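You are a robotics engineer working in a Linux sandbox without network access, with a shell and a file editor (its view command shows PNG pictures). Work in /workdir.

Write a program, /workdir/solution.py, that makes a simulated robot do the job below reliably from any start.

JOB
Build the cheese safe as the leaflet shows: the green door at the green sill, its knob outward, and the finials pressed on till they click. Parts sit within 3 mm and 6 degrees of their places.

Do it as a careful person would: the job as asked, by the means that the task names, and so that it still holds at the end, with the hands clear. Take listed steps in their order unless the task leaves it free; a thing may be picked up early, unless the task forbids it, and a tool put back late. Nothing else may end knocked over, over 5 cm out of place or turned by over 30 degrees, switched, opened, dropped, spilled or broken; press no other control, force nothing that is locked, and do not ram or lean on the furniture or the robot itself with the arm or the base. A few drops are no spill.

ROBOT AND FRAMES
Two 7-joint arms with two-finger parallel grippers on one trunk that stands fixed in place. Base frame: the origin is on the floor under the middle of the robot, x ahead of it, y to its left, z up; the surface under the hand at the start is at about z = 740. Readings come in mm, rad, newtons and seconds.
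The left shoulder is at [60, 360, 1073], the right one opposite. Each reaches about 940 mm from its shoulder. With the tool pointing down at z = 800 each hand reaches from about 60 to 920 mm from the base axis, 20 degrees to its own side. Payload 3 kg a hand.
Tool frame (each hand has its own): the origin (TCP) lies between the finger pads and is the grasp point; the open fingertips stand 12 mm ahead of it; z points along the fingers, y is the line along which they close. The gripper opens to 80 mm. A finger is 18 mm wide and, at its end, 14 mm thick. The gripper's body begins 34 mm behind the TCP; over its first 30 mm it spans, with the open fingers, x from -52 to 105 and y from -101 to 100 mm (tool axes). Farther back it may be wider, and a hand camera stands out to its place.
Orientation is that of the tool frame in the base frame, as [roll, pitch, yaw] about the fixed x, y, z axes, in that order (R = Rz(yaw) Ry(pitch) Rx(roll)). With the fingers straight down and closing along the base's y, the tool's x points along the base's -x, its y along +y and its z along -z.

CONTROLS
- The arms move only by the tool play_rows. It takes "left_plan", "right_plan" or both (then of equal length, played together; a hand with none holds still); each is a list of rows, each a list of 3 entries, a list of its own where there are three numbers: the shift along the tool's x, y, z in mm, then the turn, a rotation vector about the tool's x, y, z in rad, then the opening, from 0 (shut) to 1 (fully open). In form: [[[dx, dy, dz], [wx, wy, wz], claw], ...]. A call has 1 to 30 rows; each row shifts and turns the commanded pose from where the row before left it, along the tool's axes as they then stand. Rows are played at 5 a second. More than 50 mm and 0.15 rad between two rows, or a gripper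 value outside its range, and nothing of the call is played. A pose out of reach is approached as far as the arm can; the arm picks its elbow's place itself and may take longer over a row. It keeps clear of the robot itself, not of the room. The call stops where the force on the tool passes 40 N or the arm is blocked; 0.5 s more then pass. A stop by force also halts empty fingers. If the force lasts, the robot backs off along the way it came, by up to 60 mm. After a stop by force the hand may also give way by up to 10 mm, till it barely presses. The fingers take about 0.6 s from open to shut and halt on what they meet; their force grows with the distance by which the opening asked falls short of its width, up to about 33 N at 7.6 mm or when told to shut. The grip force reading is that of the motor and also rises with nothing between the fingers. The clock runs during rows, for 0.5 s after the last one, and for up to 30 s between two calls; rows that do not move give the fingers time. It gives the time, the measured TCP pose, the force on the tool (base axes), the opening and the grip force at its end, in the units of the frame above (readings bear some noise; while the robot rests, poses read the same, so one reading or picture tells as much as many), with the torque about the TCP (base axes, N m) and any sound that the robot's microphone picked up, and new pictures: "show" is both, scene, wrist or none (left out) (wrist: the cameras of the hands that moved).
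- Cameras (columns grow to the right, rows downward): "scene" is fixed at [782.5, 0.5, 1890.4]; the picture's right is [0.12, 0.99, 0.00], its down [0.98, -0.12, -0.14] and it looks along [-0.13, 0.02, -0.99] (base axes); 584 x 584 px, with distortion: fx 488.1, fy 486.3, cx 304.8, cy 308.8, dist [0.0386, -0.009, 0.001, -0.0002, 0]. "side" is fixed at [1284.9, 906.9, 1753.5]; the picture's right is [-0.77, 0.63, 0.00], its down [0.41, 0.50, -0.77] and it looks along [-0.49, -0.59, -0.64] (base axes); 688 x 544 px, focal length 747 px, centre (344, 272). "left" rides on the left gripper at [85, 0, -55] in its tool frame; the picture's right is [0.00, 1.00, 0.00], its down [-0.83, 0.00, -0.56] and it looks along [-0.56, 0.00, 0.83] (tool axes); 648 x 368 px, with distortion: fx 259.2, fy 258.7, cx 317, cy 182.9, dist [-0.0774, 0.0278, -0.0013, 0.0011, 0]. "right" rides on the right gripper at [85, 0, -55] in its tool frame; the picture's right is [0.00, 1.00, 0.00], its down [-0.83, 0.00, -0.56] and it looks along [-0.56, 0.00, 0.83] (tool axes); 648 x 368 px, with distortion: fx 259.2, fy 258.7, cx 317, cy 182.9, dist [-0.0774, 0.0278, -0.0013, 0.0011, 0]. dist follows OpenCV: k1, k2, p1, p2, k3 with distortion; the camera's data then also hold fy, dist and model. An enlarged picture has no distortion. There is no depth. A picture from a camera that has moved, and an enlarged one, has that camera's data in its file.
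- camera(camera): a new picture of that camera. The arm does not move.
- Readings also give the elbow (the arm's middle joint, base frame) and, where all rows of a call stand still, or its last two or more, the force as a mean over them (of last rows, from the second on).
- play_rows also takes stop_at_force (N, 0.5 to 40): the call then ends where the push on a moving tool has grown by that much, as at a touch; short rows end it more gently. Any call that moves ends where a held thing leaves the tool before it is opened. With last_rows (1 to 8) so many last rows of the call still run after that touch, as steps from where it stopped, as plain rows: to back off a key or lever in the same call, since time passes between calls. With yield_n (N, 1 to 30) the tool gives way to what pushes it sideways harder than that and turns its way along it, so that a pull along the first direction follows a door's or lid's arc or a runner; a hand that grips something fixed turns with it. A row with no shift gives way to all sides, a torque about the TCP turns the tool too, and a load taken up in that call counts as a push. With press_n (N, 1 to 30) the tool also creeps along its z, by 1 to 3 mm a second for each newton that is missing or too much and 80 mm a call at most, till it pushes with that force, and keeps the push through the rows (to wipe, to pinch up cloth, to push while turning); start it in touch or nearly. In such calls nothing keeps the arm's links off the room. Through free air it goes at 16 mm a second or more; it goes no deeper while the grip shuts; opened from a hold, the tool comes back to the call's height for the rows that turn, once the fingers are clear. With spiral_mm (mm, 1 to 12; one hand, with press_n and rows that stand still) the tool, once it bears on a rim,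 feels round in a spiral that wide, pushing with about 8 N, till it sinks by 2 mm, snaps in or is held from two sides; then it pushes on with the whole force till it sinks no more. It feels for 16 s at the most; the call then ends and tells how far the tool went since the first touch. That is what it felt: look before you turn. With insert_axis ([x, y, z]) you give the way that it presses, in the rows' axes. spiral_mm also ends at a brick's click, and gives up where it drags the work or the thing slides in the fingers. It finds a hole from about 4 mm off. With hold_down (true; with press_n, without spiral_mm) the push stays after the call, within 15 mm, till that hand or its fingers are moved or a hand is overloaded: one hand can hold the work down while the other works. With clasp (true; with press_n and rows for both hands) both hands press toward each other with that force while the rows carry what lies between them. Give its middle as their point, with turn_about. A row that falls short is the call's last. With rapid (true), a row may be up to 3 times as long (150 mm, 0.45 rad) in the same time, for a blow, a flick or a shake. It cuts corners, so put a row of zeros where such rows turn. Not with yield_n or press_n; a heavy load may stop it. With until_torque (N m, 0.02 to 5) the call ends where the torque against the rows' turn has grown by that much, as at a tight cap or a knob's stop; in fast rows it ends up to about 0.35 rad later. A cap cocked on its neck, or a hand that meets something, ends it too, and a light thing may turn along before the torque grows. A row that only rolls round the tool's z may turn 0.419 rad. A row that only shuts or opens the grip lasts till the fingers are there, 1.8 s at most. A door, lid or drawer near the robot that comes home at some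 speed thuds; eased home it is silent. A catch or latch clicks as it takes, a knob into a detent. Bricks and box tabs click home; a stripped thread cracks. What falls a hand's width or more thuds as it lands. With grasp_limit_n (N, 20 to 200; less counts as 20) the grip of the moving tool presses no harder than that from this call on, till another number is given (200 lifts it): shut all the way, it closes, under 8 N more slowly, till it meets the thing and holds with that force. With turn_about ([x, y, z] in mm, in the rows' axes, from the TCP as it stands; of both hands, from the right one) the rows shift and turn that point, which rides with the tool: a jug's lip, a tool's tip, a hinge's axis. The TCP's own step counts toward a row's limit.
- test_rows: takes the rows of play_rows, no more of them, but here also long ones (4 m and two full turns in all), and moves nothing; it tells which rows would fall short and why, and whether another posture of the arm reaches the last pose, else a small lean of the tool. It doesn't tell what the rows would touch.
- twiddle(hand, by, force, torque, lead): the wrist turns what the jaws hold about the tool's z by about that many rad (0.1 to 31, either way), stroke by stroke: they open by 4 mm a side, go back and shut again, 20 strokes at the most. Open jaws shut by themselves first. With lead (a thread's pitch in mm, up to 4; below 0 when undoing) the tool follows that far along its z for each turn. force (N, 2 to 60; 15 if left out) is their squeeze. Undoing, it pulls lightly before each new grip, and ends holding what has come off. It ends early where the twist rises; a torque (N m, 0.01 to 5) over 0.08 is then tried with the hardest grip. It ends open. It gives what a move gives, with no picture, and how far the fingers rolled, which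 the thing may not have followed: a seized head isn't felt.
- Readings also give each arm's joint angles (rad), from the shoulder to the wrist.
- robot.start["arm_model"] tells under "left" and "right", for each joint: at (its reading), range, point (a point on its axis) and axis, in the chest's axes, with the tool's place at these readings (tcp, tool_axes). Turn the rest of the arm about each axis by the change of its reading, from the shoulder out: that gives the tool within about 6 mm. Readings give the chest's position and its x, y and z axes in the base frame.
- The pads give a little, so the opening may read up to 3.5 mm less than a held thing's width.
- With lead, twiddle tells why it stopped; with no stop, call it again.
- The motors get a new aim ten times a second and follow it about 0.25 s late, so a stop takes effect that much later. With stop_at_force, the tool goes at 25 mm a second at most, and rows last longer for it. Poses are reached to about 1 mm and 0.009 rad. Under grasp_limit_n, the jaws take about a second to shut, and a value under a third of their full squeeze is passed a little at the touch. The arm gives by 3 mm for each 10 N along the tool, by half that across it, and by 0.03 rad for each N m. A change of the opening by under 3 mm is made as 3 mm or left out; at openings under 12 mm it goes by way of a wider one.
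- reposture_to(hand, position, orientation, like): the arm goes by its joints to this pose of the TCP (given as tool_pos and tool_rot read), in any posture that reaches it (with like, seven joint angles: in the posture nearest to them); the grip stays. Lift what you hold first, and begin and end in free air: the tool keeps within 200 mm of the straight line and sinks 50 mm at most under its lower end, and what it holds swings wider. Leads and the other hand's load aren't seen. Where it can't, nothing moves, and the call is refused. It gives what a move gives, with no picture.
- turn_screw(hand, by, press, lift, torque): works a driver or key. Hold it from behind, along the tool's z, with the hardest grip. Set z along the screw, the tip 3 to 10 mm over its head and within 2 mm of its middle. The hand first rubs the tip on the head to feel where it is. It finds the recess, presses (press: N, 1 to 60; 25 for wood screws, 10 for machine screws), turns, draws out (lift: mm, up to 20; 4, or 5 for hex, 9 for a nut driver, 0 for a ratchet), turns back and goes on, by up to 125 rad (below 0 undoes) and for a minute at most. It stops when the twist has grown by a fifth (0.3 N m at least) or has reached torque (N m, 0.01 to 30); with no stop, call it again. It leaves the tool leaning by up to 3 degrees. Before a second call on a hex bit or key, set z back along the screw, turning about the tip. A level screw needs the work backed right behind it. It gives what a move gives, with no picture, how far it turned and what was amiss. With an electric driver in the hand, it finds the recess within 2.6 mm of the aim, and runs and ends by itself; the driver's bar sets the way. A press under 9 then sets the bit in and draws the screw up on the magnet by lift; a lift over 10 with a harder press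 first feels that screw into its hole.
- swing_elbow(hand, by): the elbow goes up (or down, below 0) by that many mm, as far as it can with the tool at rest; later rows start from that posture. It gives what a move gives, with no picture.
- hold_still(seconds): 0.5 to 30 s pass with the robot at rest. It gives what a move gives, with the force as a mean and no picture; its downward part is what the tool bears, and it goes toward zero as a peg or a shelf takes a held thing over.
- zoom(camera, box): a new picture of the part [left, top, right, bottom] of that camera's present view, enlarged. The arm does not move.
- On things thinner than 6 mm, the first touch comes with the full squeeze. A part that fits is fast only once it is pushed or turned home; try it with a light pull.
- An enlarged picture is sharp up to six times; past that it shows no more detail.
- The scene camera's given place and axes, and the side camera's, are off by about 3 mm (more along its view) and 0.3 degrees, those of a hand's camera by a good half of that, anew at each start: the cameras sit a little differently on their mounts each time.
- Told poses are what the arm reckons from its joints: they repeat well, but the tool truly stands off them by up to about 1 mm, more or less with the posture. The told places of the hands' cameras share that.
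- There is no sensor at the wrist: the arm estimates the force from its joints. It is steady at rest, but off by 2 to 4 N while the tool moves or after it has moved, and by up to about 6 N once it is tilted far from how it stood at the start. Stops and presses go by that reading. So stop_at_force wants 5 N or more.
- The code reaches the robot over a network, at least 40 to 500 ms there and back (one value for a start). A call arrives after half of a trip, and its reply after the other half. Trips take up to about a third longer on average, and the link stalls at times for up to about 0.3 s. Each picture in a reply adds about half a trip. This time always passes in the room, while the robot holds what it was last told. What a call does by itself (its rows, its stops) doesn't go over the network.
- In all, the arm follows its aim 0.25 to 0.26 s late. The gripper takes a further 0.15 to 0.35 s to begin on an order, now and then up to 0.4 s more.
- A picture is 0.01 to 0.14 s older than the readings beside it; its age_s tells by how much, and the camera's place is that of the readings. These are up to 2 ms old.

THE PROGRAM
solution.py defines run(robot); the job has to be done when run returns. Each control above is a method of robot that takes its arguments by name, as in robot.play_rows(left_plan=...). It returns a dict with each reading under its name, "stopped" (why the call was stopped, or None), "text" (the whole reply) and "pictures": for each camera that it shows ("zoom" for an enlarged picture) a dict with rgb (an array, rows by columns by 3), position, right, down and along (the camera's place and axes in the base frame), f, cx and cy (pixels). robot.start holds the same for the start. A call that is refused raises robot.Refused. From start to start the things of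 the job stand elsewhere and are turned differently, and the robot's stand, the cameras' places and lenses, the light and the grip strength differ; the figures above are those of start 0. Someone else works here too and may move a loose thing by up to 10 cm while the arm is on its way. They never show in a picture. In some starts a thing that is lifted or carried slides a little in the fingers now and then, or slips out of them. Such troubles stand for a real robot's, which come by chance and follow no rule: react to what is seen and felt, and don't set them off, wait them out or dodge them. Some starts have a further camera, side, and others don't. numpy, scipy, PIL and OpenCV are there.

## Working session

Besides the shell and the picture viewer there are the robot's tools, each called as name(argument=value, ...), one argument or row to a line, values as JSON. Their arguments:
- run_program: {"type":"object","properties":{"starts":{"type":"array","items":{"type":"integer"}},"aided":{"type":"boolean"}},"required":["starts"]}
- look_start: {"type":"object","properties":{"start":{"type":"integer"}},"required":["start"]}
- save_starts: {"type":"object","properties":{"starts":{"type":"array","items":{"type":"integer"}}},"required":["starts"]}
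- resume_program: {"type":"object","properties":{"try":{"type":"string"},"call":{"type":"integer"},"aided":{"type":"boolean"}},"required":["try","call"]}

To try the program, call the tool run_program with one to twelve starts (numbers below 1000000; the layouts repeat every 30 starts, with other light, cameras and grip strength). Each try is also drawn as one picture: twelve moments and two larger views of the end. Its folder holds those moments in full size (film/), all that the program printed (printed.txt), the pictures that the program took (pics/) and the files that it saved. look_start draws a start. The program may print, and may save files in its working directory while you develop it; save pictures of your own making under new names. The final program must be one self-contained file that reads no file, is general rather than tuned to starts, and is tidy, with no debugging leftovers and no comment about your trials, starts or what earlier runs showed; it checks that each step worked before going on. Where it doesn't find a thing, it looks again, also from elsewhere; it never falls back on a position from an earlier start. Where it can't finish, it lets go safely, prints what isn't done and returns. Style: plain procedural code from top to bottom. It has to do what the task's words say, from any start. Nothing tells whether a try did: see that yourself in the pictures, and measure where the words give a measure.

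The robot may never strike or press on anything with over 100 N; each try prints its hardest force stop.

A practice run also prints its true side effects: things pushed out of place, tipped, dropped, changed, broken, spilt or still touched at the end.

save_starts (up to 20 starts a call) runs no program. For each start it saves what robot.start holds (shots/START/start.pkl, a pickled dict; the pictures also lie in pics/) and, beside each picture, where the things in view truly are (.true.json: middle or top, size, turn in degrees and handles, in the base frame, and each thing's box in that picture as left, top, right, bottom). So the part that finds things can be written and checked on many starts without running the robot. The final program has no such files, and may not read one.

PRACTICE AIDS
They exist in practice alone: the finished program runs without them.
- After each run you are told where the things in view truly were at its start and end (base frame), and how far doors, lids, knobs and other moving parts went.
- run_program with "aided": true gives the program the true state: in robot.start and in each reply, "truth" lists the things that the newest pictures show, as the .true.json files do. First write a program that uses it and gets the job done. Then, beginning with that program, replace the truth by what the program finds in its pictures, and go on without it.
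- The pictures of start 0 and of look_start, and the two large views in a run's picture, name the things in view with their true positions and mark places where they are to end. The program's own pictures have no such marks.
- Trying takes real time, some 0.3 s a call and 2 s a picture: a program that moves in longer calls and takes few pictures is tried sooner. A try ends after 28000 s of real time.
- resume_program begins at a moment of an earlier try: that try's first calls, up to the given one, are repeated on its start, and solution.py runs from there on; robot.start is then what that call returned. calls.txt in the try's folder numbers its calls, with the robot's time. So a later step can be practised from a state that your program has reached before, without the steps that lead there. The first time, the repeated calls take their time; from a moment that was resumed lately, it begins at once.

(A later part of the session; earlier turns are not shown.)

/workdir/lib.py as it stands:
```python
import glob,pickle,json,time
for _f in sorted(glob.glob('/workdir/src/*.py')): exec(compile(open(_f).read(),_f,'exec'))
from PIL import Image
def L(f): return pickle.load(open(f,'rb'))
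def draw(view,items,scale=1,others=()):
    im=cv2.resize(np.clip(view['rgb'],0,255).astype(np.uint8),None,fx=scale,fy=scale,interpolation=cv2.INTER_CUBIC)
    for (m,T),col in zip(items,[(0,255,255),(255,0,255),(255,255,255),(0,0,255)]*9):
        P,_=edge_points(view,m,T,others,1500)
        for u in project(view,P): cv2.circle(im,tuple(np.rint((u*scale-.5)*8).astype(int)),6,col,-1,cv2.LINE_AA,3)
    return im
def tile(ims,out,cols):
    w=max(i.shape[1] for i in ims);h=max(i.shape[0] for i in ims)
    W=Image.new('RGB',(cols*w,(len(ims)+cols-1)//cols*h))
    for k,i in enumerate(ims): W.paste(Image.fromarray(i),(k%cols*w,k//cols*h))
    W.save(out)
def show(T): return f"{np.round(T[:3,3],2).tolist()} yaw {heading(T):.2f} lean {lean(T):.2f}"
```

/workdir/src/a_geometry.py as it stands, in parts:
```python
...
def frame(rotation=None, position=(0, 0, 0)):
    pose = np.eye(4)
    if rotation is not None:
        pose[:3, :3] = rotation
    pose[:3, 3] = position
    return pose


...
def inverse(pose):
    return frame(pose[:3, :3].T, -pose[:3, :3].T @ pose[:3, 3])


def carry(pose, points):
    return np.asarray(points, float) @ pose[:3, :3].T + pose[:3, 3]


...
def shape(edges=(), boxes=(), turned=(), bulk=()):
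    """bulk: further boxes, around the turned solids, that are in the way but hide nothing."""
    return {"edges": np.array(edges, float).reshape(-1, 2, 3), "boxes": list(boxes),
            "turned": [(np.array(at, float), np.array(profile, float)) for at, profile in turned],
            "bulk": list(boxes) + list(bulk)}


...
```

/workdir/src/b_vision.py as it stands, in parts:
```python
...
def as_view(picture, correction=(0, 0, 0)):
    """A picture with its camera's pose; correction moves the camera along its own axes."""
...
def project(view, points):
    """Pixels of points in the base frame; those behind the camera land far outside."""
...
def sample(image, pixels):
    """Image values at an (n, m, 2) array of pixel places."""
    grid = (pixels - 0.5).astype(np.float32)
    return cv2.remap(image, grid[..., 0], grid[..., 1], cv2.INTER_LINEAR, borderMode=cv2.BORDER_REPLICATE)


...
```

View /workdir/start0/pics/000_scene.png

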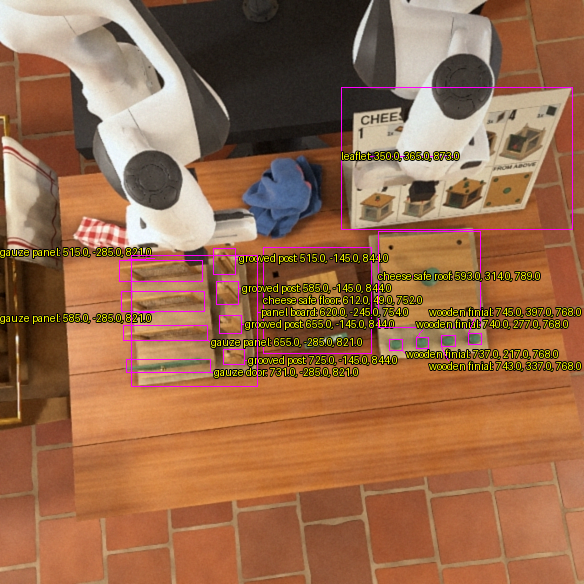

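View /workdir/start0/pics/000_side.png

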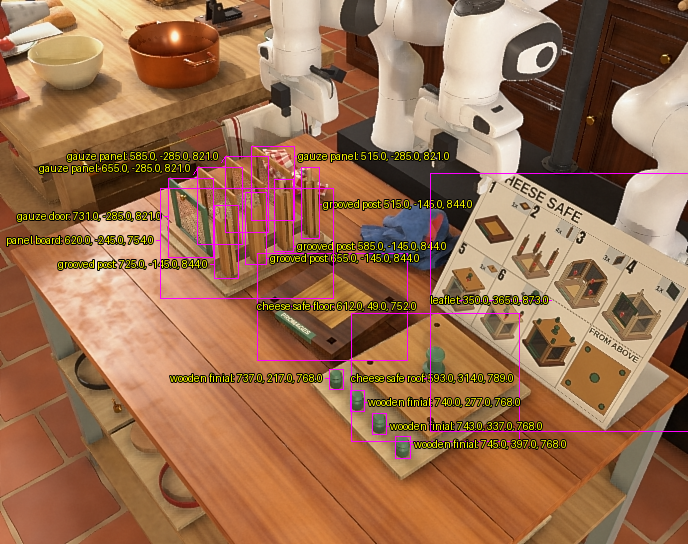

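View /workdir/runs/008_start6/fing_r2.png

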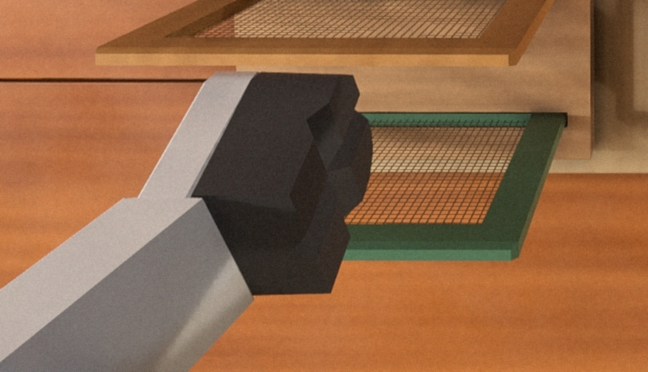

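View /workdir/runs/008_start6/fing_r3.png

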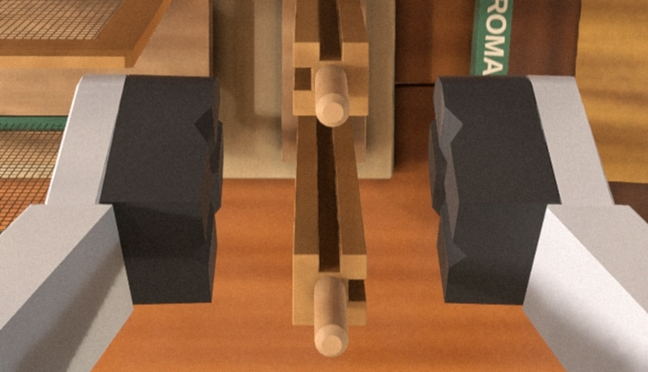

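```bash
cd /workdir && cat solution.py; ls runs/008_start6 runs/004_start0; cat shots/0/pics/*scene*.true.json | head -c 3500; cat dump.py
```

```text
import numpy as np, cv2, pickle
from scipy.spatial.transform import Rotation as Rot
from PIL import Image
S={}
def note(r):
    S['r']=r; return r
def pose(h):
    r=S['r']; return np.array(r[h+'_tool_pos'],float), Rot.from_euler('xyz',r[h+'_tool_rot']).as_matrix()
def down(yaw,tilt=0):
    return Rot.from_euler('z',yaw,degrees=True).as_matrix()@np.diag([-1.,1,-1])@Rot.from_euler('y',tilt,degrees=True).as_matrix()
def rows_to(p,R,q,Q,claw,step=45,turn=0.14):
    w=Rot.from_matrix(R.T@Q).as_rotvec()
    n=int(max(1,np.ceil(np.linalg.norm(q-p)/step),np.ceil(np.linalg.norm(w)/turn)))
    rows=[];C=R.copy()
    for i in range(n):
        rows.append([(C.T@(q-p)/n).tolist(),(w/n).tolist(),claw]); C=C@Rot.from_rotvec(w/n).as_matrix()
    return rows
def go(robot,h,q,Q=None,claw=1.0,step=45,**k):
    p,R=pose(h); Q=R if Q is None else Q
    rows=rows_to(p,R,np.array(q,float),Q,claw,step)
    for i in range(0,len(rows),30):
        r=note(robot.play_rows(**{h+'_plan':rows[i:i+30]},**k))
        if r['stopped']: print('stopped',r['stopped']); break
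    p,R=pose(h)
    print(h,'go err',np.round(p-q,1),np.round(Rot.from_matrix(R@Q.T).as_rotvec(),4),r[h+'_force'],r[h+'_width'])
    return r
def save(name,pic):
    Image.fromarray(pic['rgb']).save(name+'.png'); pickle.dump(pic,open(name+'.pkl','wb'))
def project(pic,P):
    d=np.atleast_2d(P)-pic['position']; z=d@pic['along']
    return np.stack([pic['cx']+pic['f']*(d@pic['right'])/z,pic['cy']+pic.get('fy',pic['f'])*(d@pic['down'])/z],-1)
def zoom(robot,cam,pic,P,half,name):
    u,v=project(pic,np.array(P,float))[0]
    H,W=pic['rgb'].shape[:2]; hw=half*W/H; u=np.clip(u,hw,W-hw); v=np.clip(v,half,H-half)
    r=robot.zoom(camera=cam,box=[int(u-hw),int(v-half),int(u+hw),int(v+half)])
    z=r['pictures']['zoom']; save(name,z); return r
def still(robot,h,n,claw,**k):
    r=note(robot.play_rows(**{h+'_plan':[[[0,0,0],[0,0,0],claw]]*n},**k)); print('  still',r['time'],r[h+'_tool_pos'],r[h+'_tool_rot'],r[h+'_force'],r[h+'_width'],r[h+'_grasp_force']); return r
def cam(robot,h,name):
    pic=robot.camera(camera=h)['pictures'][h]; save(name,pic); return pic
def extra(r):
    print('   |',' / '.join(l for l in r['text'].split('\n') if not l.startswith(('left_','right_','chest','time','left joints','right joints'))), '| stopped',r['stopped'])
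def tru(robot,*names):
    r=robot.camera(camera='side')
    for t in r['truth']:
        if any(n in t['name'] for n in names): print('   T',t['name'],t['centre'],t['yaw'],t['tilt'])
def rep(robot,h,p,R,like=None):
    t0=S['r']['time']
    k={} if like is None else {'like':like}
    try:
        r=note(robot.reposture_to(hand=h,position=list(map(float,p)),orientation=Rot.from_matrix(R).as_euler('xyz').tolist(),**k))
    except robot.Refused as e:
        print('refused',e); return
    q,Q=pose(h); print('rep',round(r['time']-t0,1),np.round(q-p,1),np.round(Rot.from_matrix(Q@R.T).as_rotvec(),4),r[h+'_joint angles']); extra(r)
def run(robot):
    note(robot.start)
    sp=robot.start['pictures']['side']; sc=robot.start['pictures']['scene']
    rep(robot,'left',[350,650,1150],down(0))
    rep(robot,'right',[350,-650,1150],down(0))
    zoom(robot,'side',sp,[731,-235,860],46,'door')
    zoom(robot,'side',sp,[589,347,790],46,'knob')
    zoom(robot,'side',sp,[745,260,765],46,'fin')
    rep(robot,'right',[600,-100,1100],down(0,30))
    r=robot.zoom(camera='right',box=[170,200,470,368]); save('fing_r',r['pictures']['zoom'])
    r=robot.zoom(camera='right',box=[140,230,290,330]); save('fing_r2',r['pictures']['zoom'])
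    still(robot,'right',3,0.3)
    r=robot.zoom(camera='right',box=[240,230,400,330]); save('fing_r3',r['pictures']['zoom'])
    rep(robot,'right',[700,-235,1050],down(180))
    still(robot,'right',3,0.3); print(S['r']['right_joint angles'])
    go(robot,'right',[700,-235,1000],down(180)); print(S['r']['right_joint angles'])
    pic=cam(robot,'right','door2'); zoom(robot,'right',pic,[731,-235,880],40,'door2z')
    rep(robot,'right',[350,-650,1150],down(0))
    rep(robot,'left',[750,290,1000],down(0))
    go(robot,'left',[750,290,850],down(0))
    pic=cam(robot,'left','f1'); zoom(robot,'left',pic,[752,286,764],40,'f1z'); zoom(robot,'left',pic,[743,219,756],40,'f1y'); zoom(robot,'left',pic,[735,386,768],40,'f1x')
    go(robot,'left',[750,290,1000],down(0))
    rep(robot,'left',[780,290,950],down(0,30),[0,0.6,0,1.5,0,1.2,0])
    pic=cam(robot,'left','f2'); zoom(robot,'left',pic,[752,286,764],31,'f2z')
    rep(robot,'left',[600,160,1000],down(180,70),[0,0.6,0,2.0,0,2.5,-3])
    zoom(robot,'side',sp,[450,200,1050],200,'horiz')
    go(robot,'left',[600,160,1100]); print(S['r']['left_joint angles'])
    go(robot,'left',[700,160,1100]); print(S['r']['left_joint angles'])
runs/004_start0:
calls.txt
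film
film.png
floor_top.pkl
floor_top.png
l1.pkl
l1.png
l1z.pkl
l1z.png
l2.pkl
l2.png
l2z.pkl
l2z.png
leaf.pkl
leaf.png
pics
posts.pkl
posts.png
posts_top.pkl
posts_top.png
printed.txt
r1.pkl
r1.png
r1z.pkl
r1z.png
r1z2.pkl
r1z2.png
r2.pkl
r2.png
r2z.pkl
r2z.png
solution.py

runs/008_start6:
calls.txt
door.pkl
door.png
door2.pkl
door2.png
door2z.pkl
door2z.png
f1.pkl
f1.png
f1x.pkl
f1x.png
f1y.pkl
f1y.png
f1z.pkl
f1z.png
f2.pkl
f2.png
f2z.pkl
f2z.png
film
film.png
fin.pkl
fin.png
fing_r.pkl
fing_r.png
fing_r2.pkl
fing_r2.png
fing_r3.pkl
fing_r3.png
horiz.pkl
horiz.png
knob.pkl
knob.png
pics
printed.txt
solution.py
{"time_s": 0.0, "things": [{"name": "cheese safe floor", "centre": [612.0, 49.0, 752.0], "size": [210.0, 210.0, 24.0], "yaw": 96.0, "tilt": 0, "foot_top_z": [740.0, 764.0], "box": [263, 247, 371, 353]}, {"name": "grooved post", "centre": [725.0, -145.0, 844.0], "size": [24.0, 24.0, 180.0], "yaw": 90.0, "tilt": 0, "foot_top_z": [754.0, 934.0], "box": [223, 349, 244, 364]}, {"name": "grooved post", "centre": [655.0, -145.0, 844.0], "size": [24.0, 24.0, 180.0], "yaw": 180.0, "tilt": 0, "foot_top_z": [754.0, 934.0], "box": [219, 315, 241, 333]}, {"name": "grooved post", "centre": [585.0, -145.0, 844.0], "size": [24.0, 24.0, 180.0], "yaw": 90.0, "tilt": 0, "foot_top_z": [754.0, 934.0], "box": [216, 281, 238, 304]}, {"name": "grooved post", "centre": [515.0, -145.0, 844.0], "size": [24.0, 24.0, 180.0], "yaw": 0.0, "tilt": 0, "foot_top_z": [754.0, 934.0], "box": [213, 248, 235, 274]}, {"name": "gauze door", "centre": [731.0, -285.0, 821.0], "size": [146.0, 17.0, 138.0], "yaw": 90.0, "tilt": 0, "foot_top_z": [752.0, 890.0], "box": [126, 359, 210, 372]}, {"name": "gauze panel", "centre": [655.0, -285.0, 821.0], "size": [146.0, 6.0, 138.0], "yaw": 90.0, "tilt": 0, "foot_top_z":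 [752.0, 890.0], "box": [123, 325, 207, 340]}, {"name": "gauze panel", "centre": [585.0, -285.0, 821.0], "size": [146.0, 6.0, 138.0], "yaw": 90.0, "tilt": 0, "foot_top_z": [752.0, 890.0], "box": [121, 291, 204, 311]}, {"name": "gauze panel", "centre": [515.0, -285.0, 821.0], "size": [146.0, 6.0, 138.0], "yaw": 90.0, "tilt": 0, "foot_top_z": [752.0, 890.0], "box": [119, 260, 202, 281]}, {"name": "cheese safe roof", "centre": [593.0, 314.0, 789.0], "size": [210.0, 210.0, 55.0], "yaw": 87.0, "tilt": 0, "foot_top_z": [762.0, 817.0], "box": [378, 231, 480, 327]}, {"name": "wooden finial", "centre": [737.0, 217.0, 768.0], "size": [24.0, 24.0, 33.0], "yaw": 87.0, "tilt": 0, "foot_top_z": [752.0, 785.0], "box": [389, 339, 402, 350]}, {"name": "wooden finial", "centre": [740.0, 277.0, 768.0], "size": [24.0, 24.0, 33.0], "yaw": 87.0, "tilt": 0, "foot_top_z": [752.0, 785.0], "box": [416, 337, 428, 348]}, {"name": "wooden finial", "centre": [743.0, 337.0, 768.0], "size": [24.0, 24.0, 33.0], "yaw": 87.0, "tilt": 0, "foot_top_z": [752.0, 785.0], "box": [441, 335, 455, 346]}, {"name": "wooden finial", "centre": [745.0, 397.0, 768.0], "size": [24.0, 24.0, 33.0], "yaw": 87.0, "tilt": 0, "foot_top_z": [752.0, 785.0], "box": [468, 333, 481, 344]}, {"name": "panel board", "centre": [620.0, -245.0, 754.0], "size": [270.0, 280.0, 28.0], "yaw": 90.0, "tilt": 0, "foot_top_z": [740.0, 768.0], "box": [131, 255, 257, 386]}, {"name": "leaflet", "centre": [350.0, 365.0, 873.0], "size": [420.0, 193.0, 265.0], "yaw": 90.0, "tilt": 0, "foot_top_z": [740.0, 1005.0], "box": [341, 87, 572, 229]}]}import json,pickle,glob
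for i in range(30):
    s=pickle.load(open(f'shots/{i}/start.pkl','rb'))
    th={}
    for f in glob.glob(f'shots/{i}/pics/*.true.json'):
        for x in json.load(open(f))['things']:
            th[(x['name'],str(x.get('centre',x.get('top'))))]=x
    t=sorted(th.values(),key=lambda x:x['name'])
    print('==',i,'side' in s['pictures'],s['left_tool_pos'],s['left_tool_rot'],s['right_tool_pos'],s['right_tool_rot'],s['pictures']['scene']['position'].tolist(),s['pictures']['scene']['f'])
    keep=('floor','roof','finial','leaflet','board','door')
    print('   '+'; '.join(f"{x['name'].split()[-1]} {[int(v) for v in x.get('centre',[])]} {x.get('yaw')} {x.get('tilt') or ''}" for x in t if x['name'].split()[-1] in keep))
    print('   posts',[(int(x['centre'][0]),x['yaw']) for x in t if 'post' in x['name']], 'other',{x['name'] for x in t if x['name'].split()[-1] not in keep+('post','panel')})
```

```bash
cd /workdir && cat > t2.py <<'EOF'
from lib import *
from scipy.optimize import least_squares
d='runs/008_start6/'
v2=as_view(L(d+'fing_r2.pkl')); v3=as_view(L(d+'fing_r3.pkl'))
T=frame(Rotation.from_euler('xyz',[-3.142,-0.525,-3.14]).as_matrix(),[600.2,-100.2,1099.6])
print(np.round(inverse(T)@v2['pose'],3),v2['f'],v2['c']); print(np.round(inverse(T)@v3['pose'],3),v3['f'],v3['c'])
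obs={'A':[(257,72.5),(126.9,75.6),(526.9,76.1)],'B':[(353,75.6),(214.3,76.6),(440,77)],'C':[(191.6,195.6),(99.9,201.8),(561.7,203.8)],'D':[(201.8,197.7),(112.1,204.3),(547.4,204.8)],
'E':[(252.4,294.2),(133.1,303.9),(523.3,305)],'F':[(330.5,292.7),(211.2,302.4),(445.2,302.4)],'G':[(137.9,197.2),(44.7,204.3),(614.8,204.3)],'H':[(205.4,79.7),(79.4,81.7),(578,82)]}
def res(p):
    r=[]
    for k,(n,o) in enumerate(obs.items()):
        x,y,z=p[3*k:3*k+3]
        for v,w,s,u in ((v2,80.1,-1,o[0]),(v3,24,-1,o[1]),(v3,24,1,o[2])):
            r+=list(project(v,carry(T,[x,s*(w/2+y)+p[-1],z]))-u)
    return r
s=least_squares(res,np.r_[np.tile([9,5,0],8),0]); print(np.round(s.x[:-1].reshape(-1,3),2),s.x[-1],np.abs(s.fun).max())
EOF
python t2.py
```

```text
[[-1.0000e-03 -8.2700e-01 -5.6200e-01  8.4791e+01]
 [ 1.0000e+00 -0.0000e+00 -2.0000e-03 -5.0000e-03]
 [ 1.0000e-03 -5.6200e-01  8.2700e-01 -5.5010e+01]
 [ 0.0000e+00  0.0000e+00  0.0000e+00  1.0000e+00]] [892.4 892.4] [ 691.7 -163.1]
[[-1.0000e-03 -8.2700e-01 -5.6200e-01  8.4741e+01]
 [ 1.0000e+00 -0.0000e+00 -2.0000e-03 -5.0000e-03]
 [ 1.0000e-03 -5.6200e-01  8.2700e-01 -5.4924e+01]
 [ 0.0000e+00  0.0000e+00  0.0000e+00  1.0000e+00]] [919.6 919.6] [ 313.5 -168.1]
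[[ 8.08  9.34 11.58]
 [ 4.1   0.64 14.8 ]
 [ 8.22  9.44 -3.64]
 [ 8.75  8.04 -4.19]
 [-8.41  8.02 -4.14]
 [-9.18  0.13 -3.53]
 [ 8.42 14.37 -3.94]
 [ 8.81 14.14 10.08]] 1.3376526535092603 1.1152161345990805
```

View /workdir/runs/008_start6/fing_r.png

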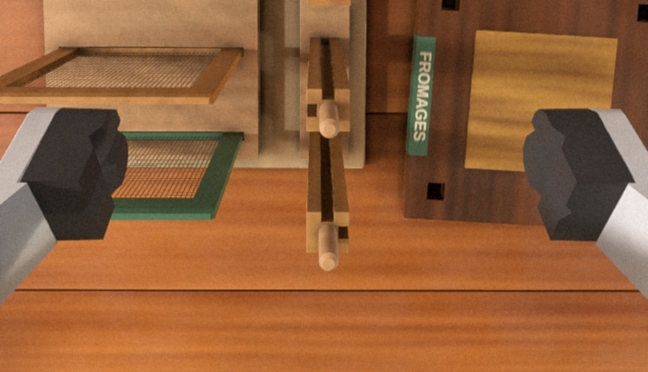

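```bash
cd /workdir && cat > t2.py <<'EOF'
from lib import *
FINGER_EDGES=np.array([[(8.3,9.35,11.0),(8.3,9.35,-3.4)],[(8.7,14.2,9.5),(8.5,14.3,-3.4)],[(8.2,9.0,11.55),(8.2,2.0,11.55)],[(8.5,14.3,-4.0),(8.5,9.6,-4.0)],
  [(8.0,8.03,-4.15),(-8.0,8.03,-4.15)],[(-8.4,7.6,-4.15),(-8.4,1.0,-4.15)]])
def fingers(w): return shape([ (e+[0,w/2,0])*[1,s,1] for e in FINGER_EDGES for s in (-1,1)])
def tool(r,h): return frame(Rotation.from_euler('xyz',r[h+'_tool_rot']).as_matrix(),r[h+'_tool_pos'])
out=[];ims=[]
for i in range(30):
    s=L(f'shots/{i}/start.pkl')
    for h in ('left','right'):
        v=as_view(s['pictures'][h]); T=tool(s,h); m=fingers(s[h+'_width'])
        P,sup=fit([v],m,T,(4,4,4,0,0,0))
        out.append(np.r_[(inverse(T)@P)[:3,3],sup]); 
        if i<2: ims.append(draw(v,[(m,P)],4)[880:1400,550:2000]); print(out[-1].round(2), np.round(inverse(T)@v['pose'],3)[:3,3])
out=np.array(out); print(out.mean(0),out.std(0),out.min(0),out.max(0)); 
d='runs/008_start6/'
T=frame(Rotation.from_euler('xyz',[-3.142,-0.525,-3.14]).as_matrix(),[600.2,-100.2,1099.6])
for n,w in (('fing_r',80.1),('fing_r3',24)):
    v=as_view(L(d+n+'.pkl')); P,sup=fit([v],fingers(w),T,(4,4,4,0,0,0)); print((inverse(T)@P)[:3,3],sup)
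print(out[13])
tile(ims[:2],'pics/a.png',1)
EOF
python t2.py
```

```text
[0.58 1.34 0.22 0.77] [ 84.5     0.583 -55.6  ]
[ 1.89  1.01 -1.84  0.71] [ 85.9    -0.517 -54.5  ]
[0.05 1.53 0.97 0.74] [ 85.7     0.427 -55.4  ]
[ 2.48  0.48 -3.78  0.78] [ 84.6    -0.502 -54.4  ]
[ 0.39057728  0.10537006 -1.33676788  0.74498439] [1.4018298  1.08996293 1.62397569 0.05159465] [-2.90509742 -2.81833829 -4.10449767  0.57731987] [4.20979359 2.13420143 3.84122991 0.82289733]
[-0.15712199  1.14255015  0.12081398] 0.8481211245926019
[ 0.04353744  1.29011011 -0.00175244] 0.8007432840038388
[-0.63238918  0.8963452   0.57179071  0.71689161]
```

View /workdir/pics/a.png

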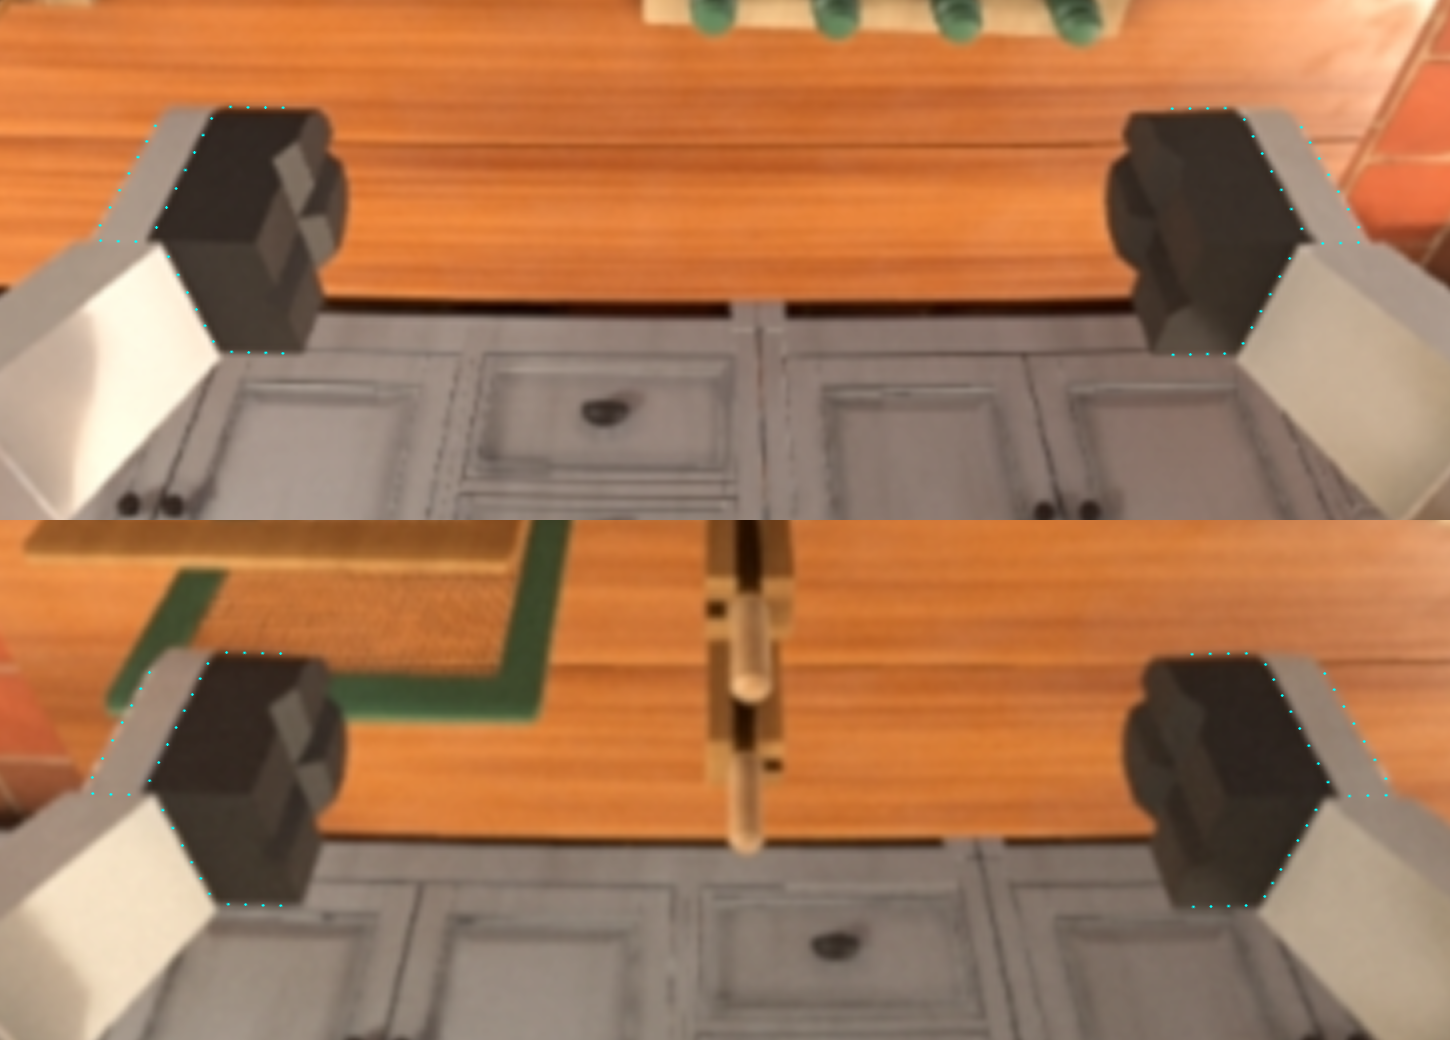

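```bash
cd /workdir && cat > t3.py <<'EOF'
from lib import *
for d,a,b in (('runs/004_start0/','l1','l1z'),('runs/004_start0/','r1','r1z'),('runs/004_start0/','r2','r2z'),('runs/004_start0/','l2','l2z'),('runs/008_start6/','f1','f1z'),('runs/008_start6/','f1','f1x'),('runs/008_start6/','door2','door2z')):
    va=as_view(L(d+a+'.pkl')); vb=as_view(L(d+b+'.pkl'))
    W,H=vb['size']; u,v=np.meshgrid(np.arange(W)+.5,np.arange(H)+.5)
    P=carry(vb['pose'],np.stack([(u-vb['c'][0])/vb['f'][0],(v-vb['c'][1])/vb['f'][1],np.ones_like(u)],-1)*300)
    w=sample(va['rgb'],project(va,P)).mean(-1); k=vb['f'][0]/va['f'][0]
    z=cv2.GaussianBlur(vb['rgb'].mean(-1),(0,0),0.8*k)
    M=np.eye(2,3,dtype=np.float32); _,M=cv2.findTransformECC(z,w,M,cv2.MOTION_AFFINE)
    c=np.array([W/2,H/2,1]); print(a,b,round(k,2),'shift native px',((M@c-c[:2])/k).round(2),M[:,:2].round(4).ravel(), vb['c'],va['c'])
EOF
python t3.py
```

```text
l1 l1z 3.63 shift native px [-0.03  0.06] [ 9.9890e-01 -1.7000e-03 -1.0000e-04  1.0035e+00] [623.9 121.6] [317.  182.9]
r1 r1z 3.07 shift native px [0.16 0.25] [1.0020e+00 6.0000e-04 1.0000e-04 1.0011e+00] [311.6 213.6] [317.  182.9]
r2 r2z 1.49 shift native px [-0.02  0.07] [ 1.0001e+00 -5.0000e-04  1.0000e-04  1.0006e+00] [284.8 142.5] [317.  182.9]
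l2 l2z 3.66 shift native px [-0.6   0.11] [ 0.9959 -0.0052  0.001   0.9939] [450.7 308.7] [317.  182.9]
f1 f1z 4.56 shift native px [0.13 0.01] [ 1.0125e+00  1.1400e-02 -7.0000e-04  9.9100e-01] [354.3 240.7] [317.  182.9]
f1 f1x 4.31 shift native px [0.27 0.06] [1.0009 0.0014 0.0067 1.0105] [-404.7  338.1] [317.  182.9]
door2 door2z 4.51 shift native px [0.19 0.3 ] [1.0026 0.0037 0.0023 0.9976] [322.4 552.1] [317.  182.9]
```

```bash
cd /workdir && python - <<'EOF'
import pickle,numpy as np
s=pickle.load(open('shots/0/start.pkl','rb'))
m=s['arm_model']
for h in m:
    print(h); 
    for k,v in m[h].items(): print('  ',k,np.round(v,2).tolist())
print([k for k in s]); print({k:v for k,v in s['pictures']['left'].items() if k!='rgb'})
for i in (3,11,17,22,29):
    s=pickle.load(open(f'shots/{i}/start.pkl','rb')); print(s['chest position'],s['chest axes'],s['left_tool_pos'],s['left_joint angles'],s['right_tool_pos'],s['right_joint angles'])
EOF
python dump.py | grep -v '^==\|posts' | sed 's/; finial[^;]*//g' | cut -c1-170
```

```text
left
   at [0.17, -0.34, 0.14, 2.39, 0.05, 1.09, 0.28]
   range [[-2.86, 2.86], [-1.73, 1.73], [-2.86, 2.86], [0.1, 3.04], [-2.86, 2.86], [-0.58, 3.12], [-3.65, 2.08]]
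   point [[60.0, 360.0, 0.0], [60.0, 360.0, 0.0], [-44.3, 378.3, 297.7], [29.4, 353.5, 325.1], [391.8, 243.5, 220.9], [391.8, 243.5, 220.9], [476.2, 218.9, 113.9]]
   axis [[0.0, 0.0, -1.0], [0.17, 0.98, 0.0], [0.33, -0.06, -0.94], [0.3, 0.95, 0.05], [-0.85, 0.25, 0.46], [0.28, 0.96, -0.0], [0.0, -0.0, 1.0]]
   floor [612, 49, 752] 96.0 ; roof [593, 314, 789] 87.0 ; door [731, -285, 821] 90.0 ; leaflet [350, 365, 873] 90.0 ; board [620, -245, 754] 90.0 
   floor [650, -121, 752] 96.0 ; roof [642, 141, 789] 92.0 ; door [781, -435, 821] 90.0 ; leaflet [396, 208, 873] 91.0 ; board [672, 142, 751] 92.0 
   floor [754, 20, 752] -90.0 ; roof [640, 305, 789] 90.0 ; door [781, -285, 821] 90.0 ; leaflet [398, 369, 873] 89.0 
   floor [709, 44, 752] -174.0 ; roof [640, 305, 789] 90.0 ; door [781, -285, 821] 90.0 ; leaflet [406, 346, 873] 90.0 ; board [670, 305, 751] 90.0 
   floor [528, -60, 752] 94.0 ; roof [540, 202, 789] 91.0 ; door [681, -385, 821] 90.0 ; board [570, -345, 754] 90.0 ; board [570, 203, 751] 91.0 
   floor [623, 27, 752] 88.0 ; roof [544, 289, 789] 91.0 ; door [681, -285, 821] 90.0 ; leaflet [302, 367, 873] 92.0 ; board [574, 289, 751] 91.0 
   floor [698, 83, 752] -3.0 ; roof [589, 347, 789] 93.0 ; door [731, -235, 821] 90.0 ; leaflet [343, 420, 873] 90.0 ; board [620, -195, 754] 90.0 
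   floor [580, -104, 752] -4.0 ; roof [540, 155, 789] 90.0 ; door [681, -435, 821] 90.0 
   floor [701, 41, 752] -180.0 ; roof [590, 305, 789] 90.0 ; door [731, -285, 821] 90.0 ; board [620, -245, 754] 90.0 ; board [620, 305, 751] 90.0 
   floor [629, -66, 752] -179.0 ; roof [640, 205, 789] 90.0 ; door [781, -385, 821] 90.0 ; leaflet [402, 265, 873] 90.0 
   floor [602, 22, 752] -92.0 ; roof [598, 314, 789] 90.0 ; door [731, -285, 821] 90.0 ; leaflet [354, 363, 873] 88.0 ; board [620, -245, 754] 90.0 
   floor [622, 29, 752] 176.0 ; roof [541, 319, 789] 88.0 ; door [681, -285, 821] 90.0 ; board [570, -245, 754] 90.0 ; board [571, 318, 751] 88.0 
   floor [557, -118, 752] 82.0 ; roof [536, 145, 789] 92.0 ; door [681, -435, 821] 90.0 ; leaflet [300, 215, 873] 90.0 
   floor [675, -110, 752] 102.0 ; roof [540, 155, 789] 90.0 ; door [681, -435, 821] 90.0 ; board [570, -395, 754] 90.0 ; board [570, 155, 751] 90.0 
   floor [581, 33, 752] 101.0 ; roof [540, 305, 789] 90.0 ; door [681, -285, 821] 90.0 ; board [570, -245, 754] 90.0 ; board [570, 305, 751] 90.0 
   floor [545, -34, 752] 89.0 ; roof [540, 255, 789] 90.0 ; door [681, -335, 821] 90.0 ; board [570, -295, 754] 90.0 ; board [570, 255, 751] 90.0 
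   floor [705, -62, 752] 98.0 ; roof [640, 205, 789] 90.0 ; door [781, -385, 821] 90.0 ; leaflet [405, 226, 873] 89.0 ; board [670, 205, 751] 90.0 
   floor [638, -10, 752] 0.0 ; roof [590, 255, 789] 90.0 ; door [731, -335, 821] 90.0 ; leaflet [346, 322, 873] 89.0 ; board [620, -295, 754] 90.0 
   floor [702, 80, 752] -87.0 ; roof [588, 358, 789] 90.0 ; door [731, -235, 821] 90.0 ; board [620, -195, 754] 90.0 ; board [618, 358, 751] 90.0 
   floor [580, 39, 752] 82.0 ; roof [590, 305, 789] 90.0 ; door [731, -285, 821] 90.0 ; leaflet [345, 344, 873] 91.0 ; board [620, -245, 754] 90.0 
   floor [696, 31, 752] 11.0 ; roof [595, 303, 789] 93.0 ; door [731, -285, 821] 90.0 ; board [620, -245, 754] 90.0 ; board [625, 305, 751] 93.0 
   floor [646, -110, 752] 97.0 ; roof [646, 150, 789] 91.0 ; door [781, -435, 821] 90.0 
   floor [663, 35, 752] 104.0 ; roof [590, 305, 789] 90.0 ; door [731, -285, 821] 90.0 ; leaflet [351, 350, 873] 89.0 ; board [620, 305, 751] 90.0 
   floor [730, 93, 752] -82.0 ; roof [640, 355, 789] 90.0 ; door [781, -235, 821] 90.0 ; leaflet [393, 429, 873] 90.0 
   floor [637, -22, 752] 89.0 ; roof [598, 248, 789] 91.0 ; door [731, -335, 821] 90.0 ; board [620, -295, 754] 90.0 ; board [628, 248, 751] 91.0 
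   floor [657, -30, 752] -178.0 ; roof [640, 255, 789] 90.0 ; door [781, -335, 821] 90.0 ; leaflet [397, 321, 873] 89.0 ; board [670, -295, 754] 90.0 
   floor [628, 84, 752] 90.0 ; roof [590, 355, 789] 90.0 ; door [731, -235, 821] 90.0 ; leaflet [352, 430, 873] 91.0 ; board [620, -195, 754] 90.0 
   floor [738, -65, 752] 0.0 ; roof [640, 205, 789] 90.0 ; door [781, -385, 821] 90.0 ; leaflet [403, 262, 873] 91.0 
   floor [696, 25, 752] 96.0 ; roof [640, 305, 789] 90.0 ; door [781, -285, 821] 90.0 ; leaflet [399, 374, 873] 91.0 ; board [670, 305, 751] 90.0 
   floor [716, 10, 752] -93.0 ; roof [705, -257, 789] -89.0 ; door [569, 335, 821] -90.0 ; board [675, -258, 751] -89.0 Traceback (most recent call last):
  File "<stdin>", line 6, in <module>
    return _wrapfunc(a, 'round', decimals=decimals, out=out)
    return _wrapit(obj, method, *args, **kwds)
    result = getattr(arr, method)(*args, **kwds)
numpy._core._exceptions._UFuncOutputCastingError: Cannot cast ufunc 'multiply' output from dtype('float64') to dtype('bool') with casting rule 'same_kind'
```

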